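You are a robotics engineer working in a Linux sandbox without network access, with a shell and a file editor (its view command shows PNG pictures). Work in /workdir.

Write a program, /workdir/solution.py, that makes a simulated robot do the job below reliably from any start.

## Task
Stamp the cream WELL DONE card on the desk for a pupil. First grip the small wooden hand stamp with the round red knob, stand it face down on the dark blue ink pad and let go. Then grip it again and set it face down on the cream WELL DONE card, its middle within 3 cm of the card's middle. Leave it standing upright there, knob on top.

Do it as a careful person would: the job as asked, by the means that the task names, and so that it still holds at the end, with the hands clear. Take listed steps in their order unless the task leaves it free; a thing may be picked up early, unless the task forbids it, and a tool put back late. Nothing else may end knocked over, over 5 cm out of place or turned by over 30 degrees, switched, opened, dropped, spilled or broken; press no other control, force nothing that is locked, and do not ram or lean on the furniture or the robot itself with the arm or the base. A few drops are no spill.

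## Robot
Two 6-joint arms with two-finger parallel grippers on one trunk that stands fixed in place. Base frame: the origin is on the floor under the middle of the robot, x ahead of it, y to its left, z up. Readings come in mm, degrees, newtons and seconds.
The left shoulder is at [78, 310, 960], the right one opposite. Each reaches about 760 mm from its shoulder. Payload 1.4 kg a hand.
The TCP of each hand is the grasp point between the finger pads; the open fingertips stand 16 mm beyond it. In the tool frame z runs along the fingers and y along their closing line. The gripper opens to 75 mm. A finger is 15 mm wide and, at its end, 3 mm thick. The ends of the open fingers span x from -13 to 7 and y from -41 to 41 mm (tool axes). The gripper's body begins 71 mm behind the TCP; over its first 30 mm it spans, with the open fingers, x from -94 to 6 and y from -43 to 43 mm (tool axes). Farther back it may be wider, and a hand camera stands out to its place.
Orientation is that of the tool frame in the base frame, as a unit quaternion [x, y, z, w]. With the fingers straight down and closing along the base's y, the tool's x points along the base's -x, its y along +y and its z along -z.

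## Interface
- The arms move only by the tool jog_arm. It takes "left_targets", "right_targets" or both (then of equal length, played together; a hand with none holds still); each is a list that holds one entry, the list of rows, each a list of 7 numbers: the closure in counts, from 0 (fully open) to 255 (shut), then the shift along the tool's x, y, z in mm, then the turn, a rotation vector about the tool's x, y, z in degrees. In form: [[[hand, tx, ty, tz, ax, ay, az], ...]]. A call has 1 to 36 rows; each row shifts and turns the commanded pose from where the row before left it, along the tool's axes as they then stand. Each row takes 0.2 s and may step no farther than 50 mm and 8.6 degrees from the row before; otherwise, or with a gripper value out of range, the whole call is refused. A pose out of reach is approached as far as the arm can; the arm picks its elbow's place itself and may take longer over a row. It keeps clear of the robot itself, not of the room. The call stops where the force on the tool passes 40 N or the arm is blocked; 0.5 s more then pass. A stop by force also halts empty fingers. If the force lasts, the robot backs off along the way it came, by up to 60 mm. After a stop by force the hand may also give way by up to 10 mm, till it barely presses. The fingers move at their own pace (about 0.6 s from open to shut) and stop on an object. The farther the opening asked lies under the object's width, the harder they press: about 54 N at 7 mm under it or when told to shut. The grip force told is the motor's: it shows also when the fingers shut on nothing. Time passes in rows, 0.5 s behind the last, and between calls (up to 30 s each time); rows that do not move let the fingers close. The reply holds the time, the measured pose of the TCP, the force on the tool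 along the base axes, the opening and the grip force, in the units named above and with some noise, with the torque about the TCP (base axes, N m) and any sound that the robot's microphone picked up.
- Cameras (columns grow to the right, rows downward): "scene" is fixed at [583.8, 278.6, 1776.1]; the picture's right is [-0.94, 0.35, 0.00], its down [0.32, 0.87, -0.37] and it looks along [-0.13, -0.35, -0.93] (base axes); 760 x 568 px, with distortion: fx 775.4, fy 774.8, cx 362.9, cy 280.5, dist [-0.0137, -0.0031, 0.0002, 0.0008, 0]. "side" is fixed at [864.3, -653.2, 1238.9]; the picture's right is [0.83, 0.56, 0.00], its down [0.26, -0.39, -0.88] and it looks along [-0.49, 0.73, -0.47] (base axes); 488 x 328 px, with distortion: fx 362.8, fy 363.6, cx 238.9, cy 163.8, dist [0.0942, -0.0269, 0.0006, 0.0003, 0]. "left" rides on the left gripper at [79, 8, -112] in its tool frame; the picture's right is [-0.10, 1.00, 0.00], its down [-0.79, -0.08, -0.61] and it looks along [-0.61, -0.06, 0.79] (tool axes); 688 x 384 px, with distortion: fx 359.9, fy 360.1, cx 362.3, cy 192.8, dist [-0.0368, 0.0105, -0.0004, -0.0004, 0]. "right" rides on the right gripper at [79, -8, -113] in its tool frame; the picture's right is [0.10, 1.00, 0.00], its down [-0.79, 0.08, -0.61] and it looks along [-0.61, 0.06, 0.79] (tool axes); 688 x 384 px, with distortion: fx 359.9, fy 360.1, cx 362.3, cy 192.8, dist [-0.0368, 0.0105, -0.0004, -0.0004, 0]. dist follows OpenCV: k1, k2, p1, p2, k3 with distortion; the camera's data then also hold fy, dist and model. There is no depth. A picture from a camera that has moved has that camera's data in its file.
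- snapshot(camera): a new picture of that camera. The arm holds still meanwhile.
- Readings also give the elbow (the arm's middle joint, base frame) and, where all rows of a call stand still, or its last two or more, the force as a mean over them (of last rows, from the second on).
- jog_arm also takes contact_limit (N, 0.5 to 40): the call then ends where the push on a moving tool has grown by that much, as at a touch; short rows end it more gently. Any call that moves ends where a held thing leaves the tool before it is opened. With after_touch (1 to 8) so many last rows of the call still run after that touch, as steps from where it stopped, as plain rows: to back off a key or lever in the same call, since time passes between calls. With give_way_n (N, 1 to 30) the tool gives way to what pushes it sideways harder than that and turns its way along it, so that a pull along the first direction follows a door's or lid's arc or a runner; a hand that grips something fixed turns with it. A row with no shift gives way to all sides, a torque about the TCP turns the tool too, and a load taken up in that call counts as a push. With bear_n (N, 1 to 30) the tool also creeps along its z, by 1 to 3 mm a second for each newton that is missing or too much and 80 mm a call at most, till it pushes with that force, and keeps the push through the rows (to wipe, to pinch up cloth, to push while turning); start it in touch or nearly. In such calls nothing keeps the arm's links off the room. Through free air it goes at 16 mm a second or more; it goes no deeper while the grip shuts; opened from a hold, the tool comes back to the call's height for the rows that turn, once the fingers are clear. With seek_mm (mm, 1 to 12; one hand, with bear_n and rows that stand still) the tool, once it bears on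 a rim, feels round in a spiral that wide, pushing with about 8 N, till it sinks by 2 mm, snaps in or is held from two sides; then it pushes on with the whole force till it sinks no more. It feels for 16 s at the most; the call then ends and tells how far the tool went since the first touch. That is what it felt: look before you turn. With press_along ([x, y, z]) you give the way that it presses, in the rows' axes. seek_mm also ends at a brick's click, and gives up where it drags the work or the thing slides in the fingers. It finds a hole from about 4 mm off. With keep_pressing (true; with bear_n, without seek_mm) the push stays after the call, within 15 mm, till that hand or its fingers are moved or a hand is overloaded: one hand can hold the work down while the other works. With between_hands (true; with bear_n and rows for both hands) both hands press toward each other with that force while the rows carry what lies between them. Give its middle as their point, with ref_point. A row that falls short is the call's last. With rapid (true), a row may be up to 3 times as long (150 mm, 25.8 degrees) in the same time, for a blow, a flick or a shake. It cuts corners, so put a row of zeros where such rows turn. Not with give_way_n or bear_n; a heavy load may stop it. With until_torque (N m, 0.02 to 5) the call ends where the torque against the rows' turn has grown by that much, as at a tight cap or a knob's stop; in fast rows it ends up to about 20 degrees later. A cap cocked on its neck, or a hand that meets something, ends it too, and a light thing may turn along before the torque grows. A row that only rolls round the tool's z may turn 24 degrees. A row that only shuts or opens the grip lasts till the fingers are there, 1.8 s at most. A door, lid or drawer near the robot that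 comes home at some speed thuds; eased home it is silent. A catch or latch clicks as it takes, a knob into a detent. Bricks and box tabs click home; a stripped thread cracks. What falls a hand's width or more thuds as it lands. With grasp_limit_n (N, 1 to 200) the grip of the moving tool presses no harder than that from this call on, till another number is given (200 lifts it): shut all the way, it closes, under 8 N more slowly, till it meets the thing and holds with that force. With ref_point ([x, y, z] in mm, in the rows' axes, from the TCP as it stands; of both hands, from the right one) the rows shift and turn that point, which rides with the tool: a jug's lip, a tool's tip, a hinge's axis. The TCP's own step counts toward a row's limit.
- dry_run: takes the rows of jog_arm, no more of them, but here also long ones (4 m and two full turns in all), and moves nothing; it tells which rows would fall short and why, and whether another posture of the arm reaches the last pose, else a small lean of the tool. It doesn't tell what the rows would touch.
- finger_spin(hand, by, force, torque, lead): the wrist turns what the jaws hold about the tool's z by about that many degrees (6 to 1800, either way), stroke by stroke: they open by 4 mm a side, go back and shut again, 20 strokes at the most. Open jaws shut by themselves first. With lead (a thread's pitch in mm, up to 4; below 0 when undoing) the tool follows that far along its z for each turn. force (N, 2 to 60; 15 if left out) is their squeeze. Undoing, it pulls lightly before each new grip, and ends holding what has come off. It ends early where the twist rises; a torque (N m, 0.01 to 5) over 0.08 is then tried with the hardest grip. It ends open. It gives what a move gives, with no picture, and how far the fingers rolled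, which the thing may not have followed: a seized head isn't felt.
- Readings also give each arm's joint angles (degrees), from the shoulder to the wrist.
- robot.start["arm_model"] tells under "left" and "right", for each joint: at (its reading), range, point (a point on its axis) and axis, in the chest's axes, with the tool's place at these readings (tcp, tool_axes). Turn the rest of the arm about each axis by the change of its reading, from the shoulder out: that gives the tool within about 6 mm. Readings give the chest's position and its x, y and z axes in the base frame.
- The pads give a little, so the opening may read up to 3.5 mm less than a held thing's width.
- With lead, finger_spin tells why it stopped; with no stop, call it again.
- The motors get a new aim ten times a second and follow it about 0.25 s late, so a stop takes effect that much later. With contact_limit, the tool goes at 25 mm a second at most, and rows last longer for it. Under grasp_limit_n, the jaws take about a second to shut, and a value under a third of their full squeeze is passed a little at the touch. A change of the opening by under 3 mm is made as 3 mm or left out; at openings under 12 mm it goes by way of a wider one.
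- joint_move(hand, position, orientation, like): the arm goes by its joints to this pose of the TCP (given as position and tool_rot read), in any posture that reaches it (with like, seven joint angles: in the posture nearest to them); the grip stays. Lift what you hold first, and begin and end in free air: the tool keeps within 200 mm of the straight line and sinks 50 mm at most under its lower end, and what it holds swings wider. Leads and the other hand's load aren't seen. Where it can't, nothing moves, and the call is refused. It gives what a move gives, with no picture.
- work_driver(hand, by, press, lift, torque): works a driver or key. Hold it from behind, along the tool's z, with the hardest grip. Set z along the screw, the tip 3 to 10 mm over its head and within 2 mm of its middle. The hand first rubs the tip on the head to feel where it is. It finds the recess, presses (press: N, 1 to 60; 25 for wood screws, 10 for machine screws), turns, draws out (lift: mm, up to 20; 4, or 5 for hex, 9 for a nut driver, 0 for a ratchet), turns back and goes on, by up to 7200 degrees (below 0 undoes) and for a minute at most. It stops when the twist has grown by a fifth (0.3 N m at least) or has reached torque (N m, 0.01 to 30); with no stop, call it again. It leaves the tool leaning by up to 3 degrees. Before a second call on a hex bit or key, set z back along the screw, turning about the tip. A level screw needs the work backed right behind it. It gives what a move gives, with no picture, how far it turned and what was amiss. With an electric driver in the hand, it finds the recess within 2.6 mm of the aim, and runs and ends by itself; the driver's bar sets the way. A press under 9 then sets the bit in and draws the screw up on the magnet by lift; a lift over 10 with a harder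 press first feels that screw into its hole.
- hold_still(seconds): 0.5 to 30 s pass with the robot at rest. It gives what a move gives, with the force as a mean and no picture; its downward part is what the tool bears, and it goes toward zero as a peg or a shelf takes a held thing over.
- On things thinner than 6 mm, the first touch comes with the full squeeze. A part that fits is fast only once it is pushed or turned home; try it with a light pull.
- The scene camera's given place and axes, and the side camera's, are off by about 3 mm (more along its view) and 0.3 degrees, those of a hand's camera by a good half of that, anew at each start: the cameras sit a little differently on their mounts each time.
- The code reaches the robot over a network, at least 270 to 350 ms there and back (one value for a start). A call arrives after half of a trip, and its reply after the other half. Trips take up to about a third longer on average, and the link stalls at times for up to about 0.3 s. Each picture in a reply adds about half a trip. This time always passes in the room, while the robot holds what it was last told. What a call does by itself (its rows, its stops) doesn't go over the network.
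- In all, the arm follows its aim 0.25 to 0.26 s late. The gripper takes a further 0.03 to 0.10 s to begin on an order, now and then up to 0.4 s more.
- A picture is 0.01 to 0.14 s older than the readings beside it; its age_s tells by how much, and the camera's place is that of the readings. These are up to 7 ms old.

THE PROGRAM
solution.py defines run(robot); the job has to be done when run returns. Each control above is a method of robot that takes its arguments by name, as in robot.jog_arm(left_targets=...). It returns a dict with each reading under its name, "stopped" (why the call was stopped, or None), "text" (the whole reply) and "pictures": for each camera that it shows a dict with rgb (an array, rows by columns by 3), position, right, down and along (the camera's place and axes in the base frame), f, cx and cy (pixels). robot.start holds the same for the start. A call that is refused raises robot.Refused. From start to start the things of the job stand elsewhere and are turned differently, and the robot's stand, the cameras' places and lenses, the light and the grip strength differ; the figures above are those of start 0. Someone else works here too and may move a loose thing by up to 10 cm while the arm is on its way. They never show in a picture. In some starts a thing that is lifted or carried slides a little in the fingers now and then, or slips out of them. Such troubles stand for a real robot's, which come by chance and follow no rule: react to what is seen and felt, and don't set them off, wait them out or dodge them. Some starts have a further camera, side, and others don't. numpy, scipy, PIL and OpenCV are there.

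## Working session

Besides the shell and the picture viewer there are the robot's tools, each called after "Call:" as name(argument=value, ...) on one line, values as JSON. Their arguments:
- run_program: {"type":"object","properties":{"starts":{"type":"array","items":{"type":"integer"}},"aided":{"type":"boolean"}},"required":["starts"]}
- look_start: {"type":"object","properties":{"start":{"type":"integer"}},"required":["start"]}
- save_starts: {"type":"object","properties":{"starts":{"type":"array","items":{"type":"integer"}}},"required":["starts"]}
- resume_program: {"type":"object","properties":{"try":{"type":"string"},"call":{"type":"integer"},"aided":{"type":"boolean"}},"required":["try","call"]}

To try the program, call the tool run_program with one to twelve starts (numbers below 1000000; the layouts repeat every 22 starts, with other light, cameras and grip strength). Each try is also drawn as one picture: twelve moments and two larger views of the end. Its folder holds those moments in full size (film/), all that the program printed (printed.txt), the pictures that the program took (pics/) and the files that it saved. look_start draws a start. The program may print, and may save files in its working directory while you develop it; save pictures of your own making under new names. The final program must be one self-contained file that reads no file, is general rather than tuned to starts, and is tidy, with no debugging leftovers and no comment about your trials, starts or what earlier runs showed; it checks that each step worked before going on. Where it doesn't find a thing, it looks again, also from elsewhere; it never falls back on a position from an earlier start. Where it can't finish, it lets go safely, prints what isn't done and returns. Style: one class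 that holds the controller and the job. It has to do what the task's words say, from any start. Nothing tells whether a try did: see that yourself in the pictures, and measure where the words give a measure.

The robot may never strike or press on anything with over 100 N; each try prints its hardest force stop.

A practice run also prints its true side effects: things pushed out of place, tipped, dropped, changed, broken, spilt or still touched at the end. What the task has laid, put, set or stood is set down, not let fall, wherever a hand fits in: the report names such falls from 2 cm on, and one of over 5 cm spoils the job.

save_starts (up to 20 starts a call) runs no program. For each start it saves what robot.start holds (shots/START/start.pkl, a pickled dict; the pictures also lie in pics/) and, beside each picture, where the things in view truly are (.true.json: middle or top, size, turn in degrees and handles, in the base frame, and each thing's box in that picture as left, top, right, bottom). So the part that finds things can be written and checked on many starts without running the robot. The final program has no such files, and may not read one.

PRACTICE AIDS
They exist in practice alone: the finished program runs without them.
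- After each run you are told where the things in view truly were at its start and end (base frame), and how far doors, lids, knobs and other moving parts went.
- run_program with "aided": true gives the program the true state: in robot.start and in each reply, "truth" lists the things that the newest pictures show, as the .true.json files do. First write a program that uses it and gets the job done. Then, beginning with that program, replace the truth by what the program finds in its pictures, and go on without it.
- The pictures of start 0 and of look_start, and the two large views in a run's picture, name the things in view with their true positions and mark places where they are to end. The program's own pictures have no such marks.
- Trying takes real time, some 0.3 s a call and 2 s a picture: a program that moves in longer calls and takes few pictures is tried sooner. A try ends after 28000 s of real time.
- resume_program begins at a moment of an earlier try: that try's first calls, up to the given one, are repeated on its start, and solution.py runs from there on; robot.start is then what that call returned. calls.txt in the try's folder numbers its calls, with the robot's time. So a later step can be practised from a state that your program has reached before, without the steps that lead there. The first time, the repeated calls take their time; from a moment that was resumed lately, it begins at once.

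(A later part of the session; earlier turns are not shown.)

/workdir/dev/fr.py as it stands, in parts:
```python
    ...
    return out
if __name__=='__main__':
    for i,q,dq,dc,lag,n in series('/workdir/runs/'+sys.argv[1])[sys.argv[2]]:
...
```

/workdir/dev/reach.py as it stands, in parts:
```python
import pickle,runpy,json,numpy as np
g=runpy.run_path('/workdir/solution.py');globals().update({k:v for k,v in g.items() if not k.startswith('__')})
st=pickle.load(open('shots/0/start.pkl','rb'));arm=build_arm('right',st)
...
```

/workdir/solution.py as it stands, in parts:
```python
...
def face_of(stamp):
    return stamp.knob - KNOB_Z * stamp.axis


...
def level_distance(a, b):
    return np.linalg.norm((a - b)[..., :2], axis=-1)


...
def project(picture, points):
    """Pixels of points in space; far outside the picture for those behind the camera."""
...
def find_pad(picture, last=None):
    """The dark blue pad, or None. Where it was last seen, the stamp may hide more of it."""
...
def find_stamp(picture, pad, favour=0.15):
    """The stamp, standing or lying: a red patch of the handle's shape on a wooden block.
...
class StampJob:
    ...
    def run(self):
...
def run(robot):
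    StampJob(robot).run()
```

```bash
cd /workdir && sed -n 1,460p solution.py
```

```text
"""Ink the hand stamp on the pad, then stand it on the WELL DONE card.

Lengths are in mm and angles in degrees, in the base frame unless said otherwise. The fixed
cameras find the things; the hand camera leads the fingers to the stamp's knob.
"""
from collections import namedtuple
from contextlib import suppress
from functools import partial
from itertools import product
from types import SimpleNamespace

import cv2
import numpy as np
from scipy.ndimage import map_coordinates
from scipy.optimize import least_squares
from scipy.spatial.transform import Rotation

UP = np.array([0.0, 0.0, 1.0])

# The things.
DESK_Z = 750.0
WORK_MIDDLE, WORK_HALF = np.array([550.0, 0.0]), np.array([330.0, 440.0])
PAD_SIZE, CARD_SIZE = (85.0, 60.0, 12.0), (130.0, 90.0, 2.0)
TITLE_AT = 31.0  # from the card's middle to its line of print
KNOB_Z, KNOB_R, BLOCK_Z, BLOCK_R = 51.4, 12.6, 14.6, 20.0
LEANING_TILT, LYING_TILT = 20.0, 95.0  # of a stamp half on the pad, and of one that has fallen over
HANDLE = np.array([(7.4, BLOCK_Z), (6.5, 35.0), (12.05, 49.0), (KNOB_R, KNOB_Z), (11.75, 54.1),
                   (4.7, 64.0)])  # radius and height above the stamp's face

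Stamp = namedtuple("Stamp", "knob axis")  # the axis runs from the face to the knob
Slab = namedtuple("Slab", "top yaw size")  # the pad or the card; top is the middle of its top


# ---------------------------------------------------------------- geometry

def unit(vector):
    return vector / np.linalg.norm(vector, axis=-1, keepdims=True)


def level(yaw):
    """The level direction with this heading."""
    return np.array([np.cos(np.radians(yaw)), np.sin(np.radians(yaw)), 0.0])


def heading(vector):
    return np.degrees(np.arctan2(vector[1], vector[0]))


def angle_between(a, b):
    return np.degrees(np.arccos(np.clip(a @ b, -1, 1)))


def face_of(stamp):
    return stamp.knob - KNOB_Z * stamp.axis


def is_lying(stamp):
    return stamp.axis[2] < 0.5


def knob_height(axis):
    """How high the knob of a stamp with this axis is over what the stamp rests on."""
    return max(KNOB_Z * axis[2] + BLOCK_R * np.hypot(*axis[:2]), KNOB_R)


def level_distance(a, b):
    return np.linalg.norm((a - b)[..., :2], axis=-1)


def swing(yaw):
    return Rotation.from_euler("z", yaw, degrees=True)


def inset(slab, point):
    """How far the point lies inside the slab's outline; negative outside."""
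    offset = point - slab.top
    return min(slab.size[0] / 2 - abs(offset @ level(slab.yaw)),
               slab.size[1] / 2 - abs(offset @ level(slab.yaw + 90)))


# ---------------------------------------------------------------- cameras

def project(picture, points):
    """Pixels of points in space; far outside the picture for those behind the camera."""
    offset = points - picture["position"]
    depth = np.maximum(offset @ picture["along"], 1.0)
    x = np.clip(offset @ picture["right"] / depth, -1.5, 1.5)
    y = np.clip(offset @ picture["down"] / depth, -1.5, 1.5)
    k1, k2, p1, p2, k3 = picture.get("dist", np.zeros(5))
    r2 = x * x + y * y
    gain = 1 + r2 * (k1 + r2 * (k2 + r2 * k3))
    u = x * gain + 2 * p1 * x * y + p2 * (r2 + 2 * x * x)
    v = y * gain + 2 * p2 * x * y + p1 * (r2 + 2 * y * y)
    return np.stack([picture["f"] * u + picture["cx"],
                     picture.get("fy", picture["f"]) * v + picture["cy"]], axis=-1)


def rays(picture, pixels):
    """Lines of sight through pixels."""
    matrix = np.array([[picture["f"], 0, picture["cx"]],
                       [0, picture.get("fy", picture["f"]), picture["cy"]], [0, 0, 1]], float)
    plane = cv2.undistortPoints(np.array(pixels, float).reshape(-1, 1, 2), matrix,
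                                np.array(picture.get("dist", np.zeros(5)), float))[:, 0]
    return unit(plane[:, :1] * picture["right"] + plane[:, 1:] * picture["down"] + picture["along"])


def at_height(picture, pixels, z):
    """Where the lines of sight through pixels meet the level z."""
    lines = rays(picture, pixels)
    fall = np.minimum(lines[:, 2:], -1e-3)
    return picture["position"] + lines * (z - picture["position"][2]) / fall


def trued(picture, seen, known):
    """The picture with its camera turned so that the point seen falls on its known place."""
    turn = Rotation.align_vectors(known - picture["position"], seen - picture["position"])[0]
    return {**picture, **{axis: turn.apply(picture[axis]) for axis in ("right", "down", "along")}}


def colours(picture, points):
    """Red, green and blue of a grid of points in space; NaN outside the picture."""
    pixels = project(picture, points).astype(np.float32)
    rgb = cv2.remap(picture["rgb"].astype(np.float32), pixels[..., 0], pixels[..., 1],
                    cv2.INTER_LINEAR, borderValue=(np.nan,) * 3)
    return np.moveaxis(rgb, -1, 0)


def grid(middle, half, step, yaw=0.0):
    """A level grid of points; its first index runs along the heading yaw."""
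    u, v = (np.arange(-h, h + step / 2, step) for h in half)
    return middle + u[:, None, None] * level(yaw) + v[None, :, None] * level(yaw + 90)


def is_red(r, g, b):
    return (r - g - 1.5 * (g - b) > 0.06 * r + 1) & (r - g > 0.3 * r) & (r > 1.4 * b) & (r > 20)


def is_blue(r, g, b):
    return (b > 0.95 * r + 2) & (b > 1.07 * g + 2) & (b - g > 1.2 * (g - r))


def is_wood(r, g, b, slack=0.0):
    """The desk's colour; with slack, also that of the stamp's paler block."""
    tint = r - b
    hue = (r - g > 0.25 * tint) & (r - g < (0.6 + slack) * tint)
    return hue & (tint > (0.38 - slack) * r) & (r > 55)


# ---------------------------------------------------------------- finding the pad and the card

def rectangles(shade, points, size, contrast):
    """Rectangles of this size that are lighter in shade than what is round them, best first.

    Yields the share of the outline that shows, the middle and the heading.
    """
    step = np.linalg.norm(points[1, 0] - points[0, 0])
    slope = np.nan_to_num(np.gradient(cv2.GaussianBlur(shade, (0, 0), 2.5 / step), step))
    rim = int(np.hypot(size[0], size[1]) / 2 / step) + 2
    slope = np.pad(slope * 7 / contrast, ((0, 0), (rim, rim), (rim, rim))).astype(np.float32)
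    rows, columns = shade.shape
    along = np.linspace(-0.42, 0.42, 8)
    best, best_yaw = np.zeros(shade.shape, np.float32), np.zeros(shade.shape)
    for yaw in range(0, 180, 4):
        votes = np.zeros_like(best)
        for side in range(4):
            out, edge = level(yaw + 90 * side)[:2], level(yaw + 90 * side + 90)[:2]
            rise = np.tanh(np.maximum(-float(out[0]) * slope[0] - float(out[1]) * slope[1], 0))
            spots = out * size[side % 2] / 2 + along[:, None] * edge * size[1 - side % 2]
            for i, j in np.rint(spots / step).astype(int) + rim:
                votes += rise[i:i + rows, j:j + columns]
        best_yaw[votes > best] = yaw
        best = np.maximum(best, votes)
    for _ in range(8):
        peak = np.unravel_index(best.argmax(), best.shape)
        yield best[peak] / (4 * len(along)), points[peak], best_yaw[peak]
        best[np.linalg.norm(points - points[peak], axis=-1) < 25] = 0


def is_at(slab, point):
    return slab is not None and level_distance(slab.top, point) < 30


def find_pad(picture, last=None):
    """The dark blue pad, or None. Where it was last seen, the stamp may hide more of it."""
    points = grid(np.append(WORK_MIDDLE, DESK_Z + PAD_SIZE[2] / 2), WORK_HALF, 2.0)
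    blue = is_blue(*colours(picture, points)).astype(np.float32)
    for outline, centre, yaw in rectangles(blue, points, PAD_SIZE, 0.6):
        r, g, b = colours(picture, grid(centre, (42, 30), 3.0, yaw))
        deep = (b > 1.25 * r + 3) & (b > 1.45 * g + 3)
        evidence = min(outline / 0.55, is_blue(r, g, b).mean() / 0.3, deep.mean() / 0.1)
        if evidence > (0.75 if is_at(last, centre) else 1):
            return Slab(centre + UP * PAD_SIZE[2] / 2, yaw, PAD_SIZE)
    return None


def find_card(picture, last=None):
    """The cream card with a bold title, or None. Where it was last seen, that may be hidden."""
    points = grid(np.append(WORK_MIDDLE, DESK_Z + CARD_SIZE[2]), WORK_HALF, 2.0)
    shade = np.log(colours(picture, points)[2] + 12)
    for outline, centre, yaw in rectangles(shade, points, CARD_SIZE, 0.3):
        r, g, b = np.nan_to_num(colours(picture, grid(centre, (60, 38), 2.0, yaw)))
        paper = np.percentile(g, 70)
        cream = ((r - b > -0.06 * r) & (r - b < 0.42 * r) & (g > 0.45 * paper)).mean()
        ink = 1 - (g + 1) / (cv2.morphologyEx(g, cv2.MORPH_CLOSE, np.ones((9, 1))) + 1)
        across = np.percentile(cv2.blur(ink, (5, 4)), 35, axis=1)
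        way = abs(np.linspace(-60, 60, len(across)))
        title = across[abs(way - TITLE_AT) < 5].max() - np.median(across[way < 20])
        if outline > 0.55 and cream > 0.5 and (title > 0.06 or is_at(last, centre)):
            return Slab(centre, yaw, CARD_SIZE)
    return None


def lies_under(picture, slab, stamp):
    """Whether the slab, and not the bare desk, shows under the held stamp in a close view."""
    points = grid(slab.top, np.array(slab.size[:2]) / 2 - 5, 3.0, slab.yaw)
    lines = points - picture["position"]
    block = face_of(stamp) + BLOCK_Z / 2 * stamp.axis - picture["position"]
    r, g, b = colours(picture, points)
    shown = (level_distance(lines * block[2] / lines[..., 2:], block) > 38) & ~np.isnan(r)
    return is_wood(r, g, b)[shown].sum() <= 0.4 * shown.sum()


# ---------------------------------------------------------------- finding the stamp

def handle_distances(step):
    """Signed distance to the handle's surface, tabled over radius and height."""
    corners = np.vstack([(-5, HANDLE[0, 1]), HANDLE, (-5, HANDLE[-1, 1])])
    radius, height = np.mgrid[0:50:step, 0:100:step]
    offset = np.stack([radius, height], axis=-1)[:, :, None] - corners[:-1]
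    sides = np.diff(corners, axis=0)
    share = np.clip((offset * sides).sum(-1) / (sides * sides).sum(-1), 0, 1)
    distance = np.linalg.norm(offset - share[..., None] * sides, axis=-1).min(-1)
    inside = radius < np.interp(height, HANDLE[:, 1], HANDLE[:, 0], left=-1, right=-1)
    return np.where(inside, -distance, distance)


TABLE_STEP = 0.4
HANDLE_TABLE = handle_distances(TABLE_STEP)


def misses(eye, lines, stamp):
    """By how much each line of sight misses the handle: zero for those along its outline."""
    middle = stamp.knob - 12 * stamp.axis - eye
    reach = (lines @ middle)[:, None] + np.arange(-28.0, 28.0)
    points = eye - face_of(stamp) + lines[:, None] * reach[..., None]
    height = points @ stamp.axis
    radius = np.sqrt(np.maximum((points ** 2).sum(-1) - height ** 2, 0))
    cells = np.array([radius, height]) / TABLE_STEP
    return map_coordinates(HANDLE_TABLE, cells, order=1, mode="nearest").min(axis=1)


def rings(stamp, profile):
    """Points on circles round the stamp's axis, one circle for each radius and height."""
    first = unit(np.cross(stamp.axis, np.eye(3)[abs(stamp.axis).argmin()]))
    turn = np.linspace(0, 2 * np.pi, 24, endpoint=False)[:, None]
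    circle = np.cos(turn) * first + np.sin(turn) * np.cross(stamp.axis, first)
    return np.array([face_of(stamp) + h * stamp.axis + r * circle for r, h in profile])


def red_mask(picture, shaded=False):
    """What is as red as the handle, at twice the picture's size; shaded, it is nearly black."""
    rgb = cv2.resize(picture["rgb"].astype(np.float32), None, fx=2, fy=2)
    r, g, b = np.moveaxis(cv2.GaussianBlur(rgb, (0, 0), 0.8), -1, 0)
    mask = is_red(r, g, b)
    if shaded:
        mask = mask & (g < 0.3 * r + 0.004 * r * r) | (np.maximum(g, b) < 0.22 * r + 1.2)
    disc = cv2.getStructuringElement(cv2.MORPH_ELLIPSE, (5, 5))
    mask = cv2.morphologyEx(mask.astype(np.uint8), cv2.MORPH_OPEN, disc)
    mask = cv2.morphologyEx(mask, cv2.MORPH_CLOSE, disc)
    return cv2.dilate(mask, np.ones((3, 3), np.uint8))  # takes in the blurred rim


def handle_mask(picture, stamp):
    """What the handle would cover, at twice the picture's size."""
    mask = np.zeros(2 * np.array(picture["rgb"].shape[:2]), np.uint8)
    circles = project(picture, rings(stamp, [(BLOCK_R, BLOCK_Z), *HANDLE]))
    block, *handle = np.rint(2 * circles + 0.5).astype(np.int32)
    for lower, upper in zip(handle, handle[1:]):
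        cv2.fillConvexPoly(mask, cv2.convexHull(np.vstack([lower, upper])), 1)
    if (picture["position"] - face_of(stamp)) @ stamp.axis < 0:  # the block stands in front
        cv2.fillConvexPoly(mask, block, 0)
    return mask


def fit_handle(picture, outline, build, guess, spread):
    """Fit the stamp build(values) to points on the outline of a red mask.

    spread tells how far each value may be expected to lie from its guess.
    """
    lines = rays(picture, (outline[::max(1, len(outline) // 150)] - 0.5) / 2)
    guess, spread = np.array(guess, float), np.array(spread, float)

    def errors(change, slack):
        miss = misses(picture["position"], lines, build(guess + change * spread)) / slack
        return np.append(0.6 * miss / np.sqrt(1 + miss ** 2), change)

    change = np.zeros(len(guess))
    for slack in (3.0, 1.0):
        change = least_squares(errors, change, args=(slack,), max_nfev=25, ftol=1e-4).x
    return build(guess + change * spread)


def overlap(a, b):
    return np.count_nonzero(a & b) / max(np.count_nonzero(a | b), 1)


def resting(values, floor, tilt):
    """The stamp on the level floor; values are its knob's x and y and the heading of its tilt."""
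    axis = Rotation.from_euler("ZY", [values[2], tilt], degrees=True).apply(UP)
    return Stamp(np.append(values[:2], floor + knob_height(axis)), axis)


def postures(picture, outline, pad):
    """The stamps that best explain a red patch's outline: upright, leaning on the pad, lying."""
    spot = at_height(picture, outline.mean(axis=0) / 2, DESK_Z + 50)[0]
    floor = pad.top[2] if pad and inset(pad, spot) > 0 else DESK_Z
    yield fit_handle(picture, outline, partial(resting, floor=floor, tilt=0), [*spot[:2], 0], 30)
    if pad:
        stamp = fit_handle(picture, outline, partial(resting, floor=DESK_Z, tilt=LEANING_TILT),
                           [*spot[:2], heading(spot - pad.top)], 30)
        if -28 < inset(pad, face_of(stamp)) < 3 and (spot - pad.top)[:2] @ stamp.axis[:2] > 0:
            yield stamp
    flat = at_height(picture, outline / 2, floor + KNOB_R)[:, :2]
    middle = flat.mean(axis=0)
    length = np.linalg.eigh(np.cov(flat.T))[1][:, 1]
    for way in (length, -length):
        knob_end = outline[(flat - middle) @ way > -14]  # the block may hide the other end
        yield fit_handle(picture, knob_end, partial(resting, floor=floor, tilt=LYING_TILT),
                         [*(middle + 8 * way), heading(way)], 25)


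def find_stamp(picture, pad, favour=0.15):
    """The stamp, standing or lying: a red patch of the handle's shape on a wooden block.

    Seen aslant the two postures can look alike; favour is the lead that standing is given.
    """
    red = red_mask(picture)
    wood = is_wood(*np.moveaxis(picture["rgb"].astype(np.float32), -1, 0), 0.2)
    best, best_score = None, 0.0
    for contour in cv2.findContours(red, cv2.RETR_LIST, cv2.CHAIN_APPROX_NONE)[0]:
        outline = contour[:, 0]
        spot = at_height(picture, outline.mean(axis=0) / 2, DESK_Z + 40)[0]
        scale = (spot - picture["position"]) @ picture["along"] / picture["f"] / 2
        if (not 300 < cv2.contourArea(contour) * scale ** 2 < 1500
                or np.any(abs(spot[:2] - WORK_MIDDLE) > WORK_HALF)):
            continue
        patch = cv2.drawContours(np.zeros_like(red), [contour], 0, 1, -1)
        around = cv2.dilate(patch[::2, ::2], np.ones((7, 7), np.uint8)) > patch[::2, ::2]
        r, g, _ = np.median(picture["rgb"][patch[::2, ::2] > 0], axis=0)
        if wood[around].mean() < 0.2 or g > 0.53 * r or r < 40:
            continue
        for stamp in postures(picture, outline, pad):
            r, g, b = colours(picture, rings(stamp, [(11, BLOCK_Z), (14, BLOCK_Z)]))
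            block = ~is_red(r, g, b)
            wooden = is_wood(r, g, b, 0.2)[block].sum() / max(block.sum(), 1)
            likeness = overlap(handle_mask(picture, stamp), patch)
            score, least = (likeness, 0.77) if is_lying(stamp) else (likeness + favour, 0.66)
            if wooden > 0.45 and likeness > least and score > best_score:
                best, best_score = stamp, score
    return best


def sight_stamp(picture, expected, leeway, depth_spread=15.0, tilt_spread=0.1):
    """The stamp in a close view, within about leeway of where it is expected, or None."""
    red, model = red_mask(picture, shaded=True), handle_mask(picture, expected)
    depth = (expected.knob - picture["position"]) @ picture["along"]
    if depth < 50 or not model.any():
        return None
    per_mm = 2 * picture["f"] / depth
    halo = np.ones((2 * int(4 * per_mm) + 1,) * 2, np.uint8)
    pattern = 2.0 * model - cv2.dilate(model, halo)
    x, y, width, height = cv2.boundingRect(cv2.dilate(model, halo))
    reach = int(leeway * per_mm)
    window = np.pad(red, reach)[y:y + height + 2 * reach, x:x + width + 2 * reach]
    match = cv2.matchTemplate(window.astype(np.float32),
                              pattern[y:y + height, x:x + width].astype(np.float32), cv2.TM_CCORR)
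    across, down = (np.array(cv2.minMaxLoc(match)[3]) - reach) / per_mm
    stamp = Stamp(expected.knob + across * picture["right"] + down * picture["down"], expected.axis)

    def build(values, rough=stamp):
        line = unit(rough.knob - picture["position"])
        shift = values[:3] @ np.array([picture["right"], picture["down"], line])
        tilt = values[3:] @ np.linalg.svd(rough.axis[None])[2][1:]
        return Stamp(rough.knob + shift, unit(rough.axis + tilt))

    edge = red - cv2.erode(red, np.ones((3, 3), np.uint8))
    for _ in range(2):
        outline = np.argwhere(edge & cv2.dilate(handle_mask(picture, stamp), halo))[:, ::-1]
        if len(outline) < 40:
            return None
        stamp = fit_handle(picture, outline, build, np.zeros(5),
                           (15, 15, depth_spread, tilt_spread, tilt_spread))
    model = handle_mask(picture, stamp)
    return stamp if overlap(model, red & cv2.dilate(model, halo)) > 0.65 else None


def find_things(picture, last, favour):
    """Those of the three things that show in a picture, by name; last is as they were last seen."""
    pad, card = find_pad(picture, last.get("pad")), find_card(picture, last.get("card"))
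    stamp = find_stamp(picture, pad or last.get("pad"), favour)
    return {name: thing for name, thing in dict(pad=pad, card=card, stamp=stamp).items() if thing}


# ---------------------------------------------------------------- the arms

OPEN, AJAR, SHUT = 55, 115, 255
FULL_HOLD, TIP_HOLD = (-7.0, 0.0, -12.0), (-2.0, 0.0, 8.0)  # the knob's place in the tool frame
HAND_VIEW = (-0.6, 0.0, 0.8)  # from the hand camera to the fingertips
HAND_CORNERS = np.array([(-94, 43, -71), (-94, -43, -71), (100, 25, -110), (100, -25, -110)])
LEAST_LEAN, SAFE_LEAN, MOST_LEAN = 35, 51, 61  # more gives reach, but lowers the hand camera
CLEARANCE = 32.0  # of the carried stamp over the desk
FRICTION_LAG = np.array([0.2, 0.85, 0.5, 0.38, 0.3, 0.28])  # of each joint behind its command

Pose = namedtuple("Pose", "position turn")
# A way to carry the stamp: the tool is turned as grip when it takes the knob, as end at the place.
Plan = namedtuple("Plan", "arm hold grip place end")


def build_arm(name, start):
    """An arm's model and the state of its control."""
    model, chest = start["arm_model"][name], np.array(start["chest position"])
    axes = np.array(start["chest axes"])
    real = [i for i, axis in enumerate(model["axis"]) if any(axis)]
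    limits = np.array(model["range"])[real] + (4, -4)
    limits[2, 0] = 14  # the elbow stays bent
    return SimpleNamespace(
        name=name, real=real, limits=limits, at=np.array(model["at"])[real],
        points=np.array(model["point"])[real] @ axes + chest,
        axes=unit(np.array(model["axis"])[real] @ axes),
        tcp=np.array(model["tcp"]) @ axes + chest,
        turn=Rotation.from_matrix((np.array(model["tool_axes"]) @ axes).T).as_matrix(),
        inward=1 if name == "right" else -1,
        aim=None, command=None, way=np.zeros(6), closure=OPEN, sight_bias=0.0, parked=False)


def forward(arm, joints):
    """The tool's pose at these joint angles, and each joint's place and axis."""
    turns = Rotation.from_rotvec(arm.axes * np.radians(joints - arm.at)[:, None]).as_matrix()
    turn, shift, points, axes = np.eye(3), np.zeros(3), [], []
    for point, axis, joint_turn in zip(arm.points, arm.axes, turns):
        points.append(turn @ point + shift)
        axes.append(turn @ axis)
        shift = shift + turn @ (point - joint_turn @ point)
        turn = turn @ joint_turn
    pose = Pose(turn @ arm.tcp + shift, Rotation.from_matrix(turn @ arm.turn))
    return pose, np.array(points), np.array(axes)


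def inverse(arm, goal, seed):
    """The joint angles that come nearest to a pose, and whether they reach it."""
    joints = seed
    for _ in range(40):
        pose, points, axes = forward(arm, joints)
        error = np.append(goal.position - pose.position,
                          200 * (goal.turn * pose.turn.inv()).as_rotvec())
        if np.linalg.norm(error) < 0.05:
            break
        slopes = np.hstack([np.cross(axes, pose.position - points), 200 * axes])
        for _ in range(3):  # a joint at the end of its range leaves the work to the others
            step = np.degrees(np.linalg.solve(slopes @ slopes.T + 30 * np.eye(6), slopes @ error))
```

```bash
cd /workdir && sed -n 460,906p solution.py
```

```text
            step = np.degrees(np.linalg.solve(slopes @ slopes.T + 30 * np.eye(6), slopes @ error))
            slopes[np.clip(joints + step, *arm.limits.T) == joints] = 0
        joints = np.clip(joints + step * 20 / max(abs(step).max(), 20), *arm.limits.T)
    return joints, np.linalg.norm(error) < 1


def reaches(arm, pose):
    """Whether the arm reaches a pose, with the hand's body and camera above the desk."""
    lowest = pose.position[2] + pose.turn.apply(HAND_CORNERS)[:, 2].min()
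    return lowest > DESK_Z + 4 and inverse(arm, pose, arm.at)[1]


def eased(seconds):
    """The share of a move that is done after each of its rows, starting and ending gently."""
    return (1 - np.cos(np.linspace(0, np.pi, int(seconds / 0.2) + 3)[1:])) / 2


def bearing(arm, point):
    """The heading from the shoulder to a point."""
    return heading(point - arm.points[0])


def tool_turn(yaw, lean, roll=0.0):
    """Fingers that point down and, by lean, toward the heading yaw; unrolled, they close level."""
    return Rotation.from_euler("ZXY", [yaw, roll, 180 - lean], degrees=True)


def holding(knob, turn, hold):
    """The tool's pose that brings its point hold to the place knob."""
    return Pose(knob - turn.apply(hold), turn)


def shifted(pose, shift):
    return Pose(pose.position + shift, pose.turn)


def between(first, last, share):
    turn = (last.turn * first.turn.inv()).as_rotvec()
    return Pose(first.position + share * (last.position - first.position),
                Rotation.from_rotvec(share * turn) * first.turn)


def stood_off(pose, distance, slope=0.4):
    """The pose drawn back along the hand camera's view, but rising by at least this slope."""
    view = pose.turn.apply(HAND_VIEW)
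    return shifted(pose, distance * unit(np.append(-view[:2], max(-view[2], slope))))


def folded(arm, yaw):
    """The arm drawn in, high and clear of the desk."""
    place = arm.points[0] + 230 * level(yaw)
    return Pose(np.append(place[:2], DESK_Z + 245), tool_turn(yaw, 15))


def least_lean(arm, foot):
    """The least lean of the fingers with which the arm reaches a stamp that stands at foot."""
    yaw = bearing(arm, foot)
    for lean in range(LEAST_LEAN, MOST_LEAN + 1, 2):
        knob = foot + KNOB_Z * UP + min(MOST_LEAN - lean, 20) * level(yaw)  # with reach to spare
        if reaches(arm, holding(knob, tool_turn(yaw, lean), FULL_HOLD)):
            return lean
    return np.inf


def plan_upright(arms, stamp, place, limit=MOST_LEAN):
    """A plan for a standing stamp by the arm that need lean its fingers least, or None.

    The lean goes over limit only where a change of hands would not help.
    """
    leans = np.array([[least_lean(arm, foot) for foot in (face_of(stamp), place)] for arm in arms])
    best = leans.max(axis=1).argmin()
    arm, lean = arms[best], leans[best].max()
    if lean > np.clip(leans.min(axis=0).max(), limit, MOST_LEAN):
        return None
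    grip, end = (tool_turn(bearing(arm, point), lean) for point in (stamp.knob, place))
    return Plan(arm, FULL_HOLD, grip, place, end)


def plan_lying(arm, stamp, place, tilt):
    """A plan that raises a lying stamp to this tilt or, with None, turns its face away."""
    yaw, rise, skews, wanted = heading(stamp.axis), 0, (0, 25, -25, 45, -45), 180
    if tilt is not None:
        rise, skews, wanted = angle_between(stamp.axis, UP) - tilt, (0,), yaw
    raising = Rotation.from_rotvec(rise * level(yaw - 90), degrees=True)
    knob = place + knob_height(raising.apply(stamp.axis)) * UP
    for skew, roll, lean, side in product(skews, (0, 15, -15), (-30, 42, -20, 33, 15), (0, 180)):
        first = holding(stamp.knob, tool_turn(yaw + side + skew, lean, roll), TIP_HOLD)
        spare = 15 * level(bearing(arm, stamp.knob))
        behind_block = angle_between(first.turn.apply(HAND_VIEW), stamp.axis) < 42
        if behind_block or not reaches(arm, shifted(first, spare)):
            continue
        for offset in sorted(range(-90, 91, 15), key=abs):
            last = holding(knob, swing(wanted + offset - yaw) * raising * first.turn, TIP_HOLD)
            if all(reaches(arm, shifted(between(first, last, share), spare))
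                   for share in (1, 0.5, 0.25, 0.75)):
                return Plan(arm, TIP_HOLD, first.turn, place, last.turn)
    return None


# ---------------------------------------------------------------- the job

class StampJob:
    """Looks at the desk, does the step that is due, and looks again to check it."""

    def __init__(self, robot):
        self.robot = robot
        self.reading = robot.start
        self.arms = [build_arm(name, robot.start) for name in ("right", "left")]
        for arm in self.arms:
            self.take_measured(arm)
        self.things = {}  # the stamp, the pad and the card as they were last seen
        self.doubts = 0  # how often the hand camera has disagreed with the fixed ones

    # ------------------------------------------------------------ readings

    def pose(self, arm):
        return Pose(np.array(self.reading[arm.name + "_position"], float),
                    Rotation.from_quat(self.reading[arm.name + "_tool_rot"]))

    def joints(self, arm):
        return np.array(self.reading[arm.name + "_joint angles"], float)[arm.real]

    def holds(self, arm):
        return arm.closure == SHUT and 10 < self.reading[arm.name + "_finger_gap"] < 32

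    def picture(self, camera):
        return self.robot.snapshot(camera=camera)["pictures"][camera]

    # ------------------------------------------------------------ moving

    def take_measured(self, arm):
        """Note that the arm's commanded pose is the measured one, as it is after a stop."""
        arm.aim = arm.command = self.pose(arm)
        arm.way = np.zeros(6)

    def jog(self, arm, poses):
        """Command these poses, one a row. Tells whether the arm ran through without a stop."""
        rows, last = [], arm.command
        for pose in poses:
            shift = last.turn.inv().apply(pose.position - last.position)
            turn = (last.turn.inv() * pose.turn).as_rotvec(degrees=True)
            parts = int(max(np.linalg.norm(shift) / 48, np.linalg.norm(turn) / 8)) + 1
            for part in range(parts):
                back = Rotation.from_rotvec(-turn * part / parts, degrees=True)
                rows.append([arm.closure, *(back.apply(shift) / parts).tolist(),
                             *(turn / parts).tolist()])
            last = pose
        for first in range(0, len(rows), 36):
            self.reading = self.robot.jog_arm(**{arm.name + "_targets": [rows[first:first + 36]]})
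            if self.reading["stopped"]:
                self.take_measured(arm)
                return False
        arm.command = last
        return True

    def follow(self, arm, path):
        """Run through joint angles, each joint's command leading by what its friction takes."""
        poses = []
        for before, joints in zip(path, path[1:]):
            arm.way = np.clip(arm.way + (joints - before) / 0.06, -1, 1)
            poses.append(forward(arm, joints + arm.way * FRICTION_LAG)[0])
        arm.aim, arm.parked = forward(arm, path[-1])[0], False
        return self.jog(arm, poses)

    def move(self, arm, goal, speed=90.0):
        """Go straight to a pose, easing in and out; speed is the mean, in mm a second.

        The aim shifts by what the measured position lacks, which makes up for the arm's sag.
        """
        shift = goal.position - self.pose(arm).position
        end = Pose(arm.aim.position + shift, goal.turn)
        length = max(np.linalg.norm(shift), 250 * (goal.turn * arm.aim.turn.inv()).magnitude())
        path = [inverse(arm, arm.aim, self.joints(arm))[0]]
        for share in eased(length / speed):
            path.append(inverse(arm, between(arm.aim, end, share), path[-1])[0])
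        return self.follow(arm, path)

    def nudge(self, arm, shift, speed=90.0):
        return self.move(arm, Pose(self.pose(arm).position + shift, arm.aim.turn), speed)

    def travel(self, arm, *goals):
        """Go through poses by the joints, with an empty hand."""
        path = [inverse(arm, arm.aim, self.joints(arm))[0]]
        for goal in goals:
            change = inverse(arm, goal, arm.at)[0] - path[-1]
            path.extend(path[-1] + eased(abs(change).max() / 30)[:, None] * change)
        return self.follow(arm, path)

    def set_fingers(self, arm, closure):
        arm.closure = closure
        self.jog(arm, [arm.command] * 2)

    def park(self, arm):
        """Draw the arm in along its own line, then swing it out of the cameras' view."""
        for attempt in range(3):
            if arm.parked:
                return
            if attempt:
                self.nudge(arm, 50 * UP)
            yaw = bearing(arm, self.pose(arm).position)
            arm.parked = self.travel(arm, folded(arm, yaw), folded(arm, -8 * arm.inward))
        if not arm.parked:
            raise RuntimeError(f"something blocks the {arm.name} arm")

    # ------------------------------------------------------------ looking

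    def view_past(self, arm):
        """A picture of the scene camera in which the arm is blanked out."""
        picture = self.picture("scene")
        pose, joints, _ = forward(arm, self.joints(arm))
        chain = np.vstack([joints, pose.position + pose.turn.apply([(-45, 0, -90), (0, 0, -50)])])
        rgb = picture["rgb"].astype(np.float32)
        for point in np.linspace(chain[:-1], chain[1:], 12).reshape(-1, 3):
            radius = 55 * picture["f"] / np.linalg.norm(point - picture["position"])
            centre = project(picture, point).astype(int).tolist()
            cv2.circle(rgb, centre, int(radius), (np.nan,) * 3, -1)
        return {**picture, "rgb": rgb}

    def views(self):
        """Pictures of the desk from ever more places, and for each whether a hand took it."""
        for arm in self.arms:
            self.park(arm)
        for camera in ("scene", "side", "scene"):
            if camera in self.robot.start["pictures"]:
                yield self.picture(camera), False
        for arm in self.arms:
            for yaw in (25, 50):
                self.travel(arm, folded(arm, yaw * arm.inward))
                yield self.view_past(arm), False
                yield self.picture(arm.name), True
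            self.park(arm)

    def survey(self, target):
        """Look afresh for the stamp and the thing named target, and give them."""
        found, wanted = {}, {"stamp", target}
        find = partial(find_things, last=self.things, favour=0.0 if self.doubts % 2 else 0.15)
        for picture, by_hand in self.views():
            seen = find(picture)
            if by_hand:  # its aim is only roughly known, so a thing found before sets it right
                known = min(seen.keys() & found.keys(), default=None)
                seen = find(trued(picture, seen[known][0], found[known][0])) if known else {}
            found = {**seen, **found}
            self.things.update(found)
            if wanted <= found.keys():
                return found["stamp"], found[target]
        raise RuntimeError(f"no camera shows the {' or the '.join(sorted(wanted - found.keys()))}")

    def sight(self, arm, expected, leeway):
        """The stamp as the hand camera sees it, if it is within leeway of where it is expected."""
        seen = sight_stamp(self.picture(arm.name), expected, leeway)
        return seen if seen and np.linalg.norm(seen.knob - expected.knob) < leeway else None

    def in_tool(self, arm, point):
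        position, turn = self.pose(arm)
        return turn.inv().apply(point - position)

    def bare_spot(self, arms, reach, *ends):
        """A bare spot in the middle of the desk, within reach of these arms and near these ends."""
        points = grid(np.append(WORK_MIDDLE, DESK_Z), WORK_HALF, 4.0)
        bare = cv2.medianBlur(is_wood(*colours(self.picture("scene"), points)).astype(np.uint8), 3)
        room = 4.0 * cv2.distanceTransform(bare, cv2.DIST_L2, 5)
        farthest = np.max([level_distance(points, arm.points[0]) for arm in arms], axis=0)
        cost = (sum(level_distance(points, end) for end in ends)
                + 4 * np.maximum(farthest - reach, 0) + 20 * np.maximum(70 - room, 0))
        cost[(room < 40) | np.any(abs(points[..., :2] - WORK_MIDDLE) > (75, 160), axis=-1)] = np.inf
        best = np.unravel_index(cost.argmin(), cost.shape)
        if np.isinf(cost[best]):
            raise RuntimeError("there is no room on the desk to change the grip")
        return points[best]

    # ------------------------------------------------------------ handling the stamp

    def reach_for(self, plan, stamp):
        """Bring the open fingers round the knob. Gives the stamp as the hand sees it, or None."""
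        arm, hold = plan.arm, plan.hold + np.array([0, plan.arm.sight_bias, 0])
        for other in self.arms:
            self.park(other)
        lookout = shifted(stood_off(holding(stamp.knob, plan.grip, hold), 90), 25 * UP)
        if not self.travel(arm, folded(arm, bearing(arm, stamp.knob)), lookout):
            return None
        stamp = self.sight(arm, stamp, min(35 + 8 * self.doubts, 70))
        if stamp is None:
            self.doubts += 1
            return None
        slope = 0.4
        if is_lying(stamp):  # its block stands close beside the knob, and higher
            slope, arm.closure = 3.0, AJAR
        moved = self.move(arm, stood_off(holding(stamp.knob, plan.grip, hold), 35, slope), 50)
        for look in range(7):
            stamp = moved and self.sight(arm, stamp, 20)
            if not stamp:
                break
            error = self.in_tool(arm, stamp.knob) - hold
            close = abs(error) < np.array([3.5, 1.2, 3.5]) + 0.5 * look
            goal = holding(stamp.knob, plan.grip, hold)
            if close.all():
                return stamp
            if close[0] and close[2]:
                moved = self.nudge(arm, plan.grip.apply(error * (0, 1, 0)))
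            else:  # friction spoils short steps to and fro, so each approach gets a run-up
                moved = ((look == 0 or self.move(arm, stood_off(goal, 25, slope), 40))
                         and self.move(arm, goal, 40))
        self.back_off(arm)
        return None

    def back_off(self, arm):
        """Open the hand and take it away from the stamp."""
        for _ in range(3):
            if arm.closure == OPEN and self.reading[arm.name + "_finger_gap"] > 45:
                break
            self.set_fingers(arm, OPEN)
        self.nudge(arm, 65 * UP - 45 * level(bearing(arm, self.pose(arm).position)), 60)

    def set_down(self, arm, goal):
        """Lower the stamp till what it stands on holds the hand up, which should be at goal."""
        lowest, lag = goal.position[2] - 30, 0.0
        goal = shifted(goal, -4 * UP)
        while self.move(arm, goal, 20):
            lag = max(lag + self.pose(arm).position[2] - goal.position[2], 0)
            if lag > 5.5 or goal.position[2] < lowest:
                break
            goal = Pose(self.pose(arm).position - 4 * UP, goal.turn)
        self.jog(arm, [self.pose(arm)])  # takes the push off
        arm.aim, arm.way = arm.command, np.zeros(6)

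    def carry(self, plan, stamp, slab=None):
        """Take the stamp up and set it down at the plan's place, or on the slab if that has moved.

        Tells whether it was set down there.
        """
        seen = self.reach_for(plan, stamp)
        if seen is None:
            return False
        arm, place, hold = plan.arm, plan.place, self.in_tool(plan.arm, seen.knob)
        # The arm's readings drift from the fixed cameras' by some mm; more means a moved stamp.
        drift = seen.knob - stamp.knob
        drift[:2] *= 17 / np.hypot(20, level_distance(seen.knob, stamp.knob))
        origin = seen.knob - drift - np.append(KNOB_Z * stamp.axis[:2], knob_height(stamp.axis))
        self.set_fingers(arm, SHUT)

        def for_arm(point):
            """A point of the fixed cameras as the arm's readings have it."""
            return point + swing(bearing(arm, point) - bearing(arm, origin)).apply(drift)

        def over(spot, height):
            """The pose that holds the stamp at this height over a spot."""
            turn = plan.grip if spot is origin else (
                swing(bearing(arm, spot) - bearing(arm, plan.place)) * plan.end)
            axis = (turn * plan.grip.inv()).apply(stamp.axis)
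            knob = np.append(spot[:2] + KNOB_Z * axis[:2], height + knob_height(axis))
            return holding(for_arm(knob), turn, hold)

        stops = [origin, place]
        if slab and level_distance(origin, place) > 130:
            stops.insert(1, place + 100 * unit(origin - place))
        for _ in range(8):
            if not (stops and self.holds(arm)):
                break
            spot = stops.pop(0)
            goal = over(spot, DESK_Z + CLEARANCE)
            if not self.move(arm, goal):
                stops = [] if spot is origin else [origin]
                continue
            picture, (position, turn) = self.picture(arm.name), self.pose(arm)
            held = Stamp(position + turn.apply(hold), (turn * plan.grip.inv()).apply(seen.axis))
            held = sight_stamp(picture, held, 20, 1.0, 0.04) or held
            hold = self.in_tool(arm, held.knob)
            arm.sight_bias = np.clip(hold[1], -5, 5)
            if slab:
                find = find_pad if slab.size == PAD_SIZE else find_card
                now = find(self.view_past(arm))
                if now and 8 < level_distance(now.top, place) < 120:
                    slab, place, stops = now, now.top, [now.top]
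                    if not reaches(arm, over(place, place[2])):
                        stops = [origin]
                elif spot is place and self.doubts < 3 and not lies_under(
                        picture, slab._replace(top=for_arm(place)), held):
                    self.doubts += 1
                    stops = [origin]
        if self.holds(arm):
            self.set_down(arm, over(spot, spot[2]))
        arrived = self.holds(arm) and spot is place
        self.back_off(arm)
        return arrived

    def bring(self, stamp, slab):
        """Stand the stamp on the slab or, if no arm does for both, where the other takes over."""
        inked = slab.size == CARD_SIZE  # then it would mark the desk
        plan = plan_upright(self.arms, stamp, slab.top, MOST_LEAN if inked else SAFE_LEAN)
        if plan:
            return self.carry(plan, stamp, slab)
        plan = plan_upright(self.arms, stamp, self.bare_spot(self.arms, 610, stamp.knob, slab.top))
        if plan is None or level_distance(plan.place, stamp.knob) < 20:
            raise RuntimeError("the arms don't reach that far")
        self.carry(plan, stamp)
        return False

    def stand_up(self, stamp):
        """Stand a fallen stamp on its face, or else lay it so that this can be done next."""
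        places = [(arm, self.bare_spot([arm], 480, stamp.knob)) for arm in self.arms]
        for tilt, (arm, place) in product((8, 20, None), places):
            plan = plan_lying(arm, stamp, place, tilt)
            if plan:
                self.carry(plan, stamp)
                return
        raise RuntimeError("the stamp has fallen over where no hand can take it")

    # ------------------------------------------------------------ the steps

    def stand_on(self, target):
        """Stand the stamp on the pad or the card and let go, till a fresh look shows it there."""
        placings = 0
        for _ in range(14):
            stamp, slab = self.survey(target)
            if is_lying(stamp):
                self.stand_up(stamp)
                placings = 0
            elif placings and level_distance(stamp.knob, slab.top) < min(12 + 5 * placings, 25):
                return
            else:
                placings = placings + 1 if self.bring(stamp, slab) else 0
        raise RuntimeError(f"the stamp would not come to stand on the {target}")

    def let_go(self):
        """Set down what a hand still holds, and draw the arms in."""
        for arm in self.arms:
            with suppress(self.robot.Refused, RuntimeError):
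                if self.holds(arm):
                    self.set_down(arm, shifted(self.pose(arm), (PAD_SIZE[2] - CLEARANCE) * UP))
                if not arm.parked:
                    self.back_off(arm)
                self.park(arm)

    def run(self):
        undone = "inking the stamp and standing it on the card"
        try:
            self.stand_on("pad")
            undone = "standing the inked stamp on the card"
            self.stand_on("card")
            print("Done: the stamp was inked and stands upright on the card.")
        except (self.robot.Refused, RuntimeError, ValueError, cv2.error) as trouble:
            self.let_go()
            print(f"Not done: {undone}, because {trouble}.")


def run(robot):
    StampJob(robot).run()
```

```bash
cd /workdir && cat runs/020_start1101/pics/004_scene.json 2>/dev/null | head -c 600; echo; cat > dev/padcheck.py <<'EOF'
import sys, glob, json, os, filecmp
sys.path.insert(0, '/workdir')
import numpy as np, cv2
from PIL import Image
import solution as S
from multiprocessing import Pool
def load(p):
    d = json.load(open(p[:-4] + '.json'))
    d = {k: (np.array(v, float) if isinstance(v, list) else v) for k, v in d.items()}
    d['rgb'] = np.array(Image.open(p).convert('RGB'))
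    return d
def crop(pic, point, text):
    u, v = S.project(pic, point).astype(int)
    im = np.pad(pic['rgb'], ((60, 60), (60, 60), (0, 0)))[v:v + 120, u:u + 120]
    im = cv2.resize(im, (200, 200), interpolation=cv2.INTER_CUBIC)
    cv2.putText(im, text, (3, 14), 0, 0.45, (0, 0, 0), 3); cv2.putText(im, text, (3, 14), 0, 0.45, (255, 255, 255), 1)
    return im
def one(run):
    files = sorted(glob.glob(run + '/pics/*_scene.png'))[1:]
    pad = S.find_pad(load(files[0]))
    out = None
    for f in files:
        pic = load(f)
        st = S.find_stamp(pic, pad)
        n = int(os.path.basename(f)[:3])
        twin = os.path.exists(f'{run}/pics/{n + 1:03d}_scene.png')
        if st and twin and S.level_distance(st.knob, pad.top) < 25:
            out = crop(pic, pad.top, f'{run[-4:]} #{n} {S.level_distance(st.knob, pad.top):.0f}mm')
            break
    return run, filecmp.cmp(run + '/solution.py', 'solution.py'), out
if __name__ == '__main__':
    runs = sorted(glob.glob('runs/019_*') + glob.glob('runs/020_*'), key=lambda r: r[-4:])
    res = Pool(4).map(one, runs)
    print([(r[-4:], same, o is not None) for r, same, o in res])
    tiles = [o if o is not None else np.zeros((200, 200, 3), np.uint8) for _, _, o in res]
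    tiles += [np.zeros((200, 200, 3), np.uint8)] * (24 - len(tiles))
    Image.fromarray(np.vstack([np.hstack(tiles[i:i + 6]) for i in range(0, 24, 6)])).save('dev/padcheck_all.png')
EOF
python3 dev/padcheck.py 2>&1 | tail -5 | cut -c1-900
```

```text
{"position": [412.3, 338.1, 1724.0], "right": [-0.9993, -0.0386, 0.0], "down": [-0.0354, 0.9175, -0.3962], "along": [0.0153, -0.3959, -0.9182], "f": 775.4, "cx": 362.9, "cy": 280.5, "fy": 774.8, "dist": [-0.0137, -0.0031, 0.0002, 0.0008, 0], "model": "radial", "age_s": 0.095}
[('1100', True, True), ('1101', True, True), ('1102', True, True), ('1103', True, True), ('1104', True, True), ('1105', True, True), ('1106', True, True), ('1107', True, True), ('1108', True, True), ('1109', True, True), ('1110', True, True), ('1111', True, True), ('1112', True, True), ('1113', True, True), ('1114', True, True), ('1115', True, True), ('1116', True, True), ('1117', True, True), ('1118', True, True), ('1119', True, True), ('1120', True, True), ('1121', True, True)]
```

View /workdir/dev/padcheck_all.png

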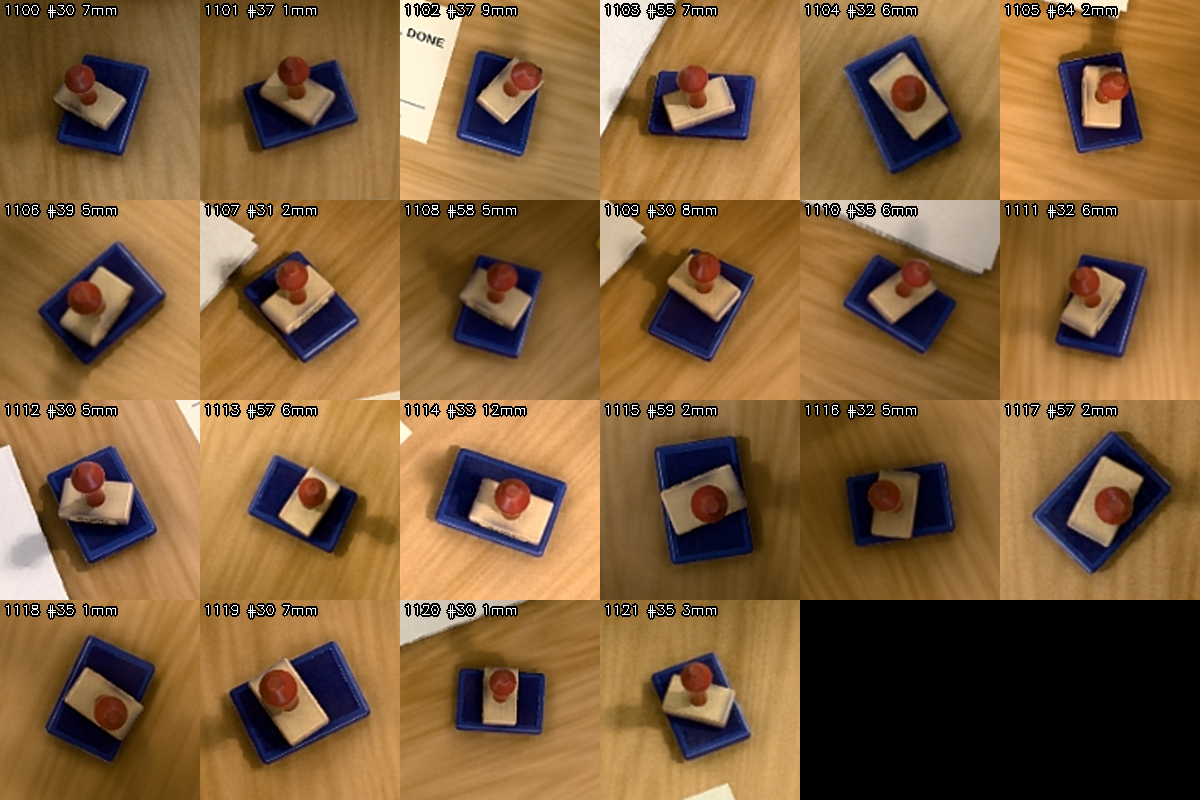

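```bash
cd /workdir && cat > dev/endcheck.py <<'EOF'
import sys, glob
sys.path.insert(0, '/workdir'); sys.path.insert(0, '/workdir/dev')
import numpy as np
from PIL import Image
from multiprocessing import Pool
import solution as S
from padcheck import load, crop
def one(run):
    files = sorted(glob.glob(run + '/pics/*_scene.png'))
    pic = load(files[-1])
    st = S.find_stamp(pic, S.find_pad(pic))
    return crop(pic, S.face_of(st), run[-4:])
if __name__ == '__main__':
    runs = sorted(glob.glob('runs/019_*') + glob.glob('runs/020_*'), key=lambda r: r[-4:])
    tiles = Pool(4).map(one, runs)
    tiles += [np.zeros((200, 200, 3), np.uint8)] * (24 - len(tiles))
    Image.fromarray(np.vstack([np.hstack(tiles[i:i + 6]) for i in range(0, 24, 6)])).save('dev/endcheck_all.png')
EOF
python3 dev/endcheck.py 2>&1 | tail -5 | cut -c1-400; for r in runs/019_* runs/020_*; do echo "$r $(tail -1 $r/calls.txt | cut -c1-50)"; done
```

```text
runs/019_start1100 48 87.4 s snapshot
runs/019_start1103 69 129.2 s snapshot
runs/019_start1105 76 140.8 s snapshot
runs/019_start1108 71 134.4 s snapshot
runs/019_start1109 49 89.4 s snapshot
runs/019_start1112 49 90.4 s snapshot
runs/019_start1113 72 131.0 s snapshot
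runs/019_start1116 54 96.7 s snapshot
runs/019_start1117 69 127.0 s snapshot
runs/019_start1118 55 103.3 s snapshot
runs/019_start1119 48 87.9 s snapshot
runs/020_start1101 54 96.6 s snapshot
runs/020_start1102 57 96.9 s snapshot
runs/020_start1104 51 89.9 s snapshot
runs/020_start1106 56 96.5 s snapshot
runs/020_start1107 52 90.4 s snapshot
runs/020_start1110 53 90.1 s snapshot
runs/020_start1111 51 93.5 s snapshot
runs/020_start1114 50 88.8 s snapshot
runs/020_start1115 72 128.4 s snapshot
runs/020_start1120 51 91.2 s snapshot
runs/020_start1121 55 97.3 s snapshot
```

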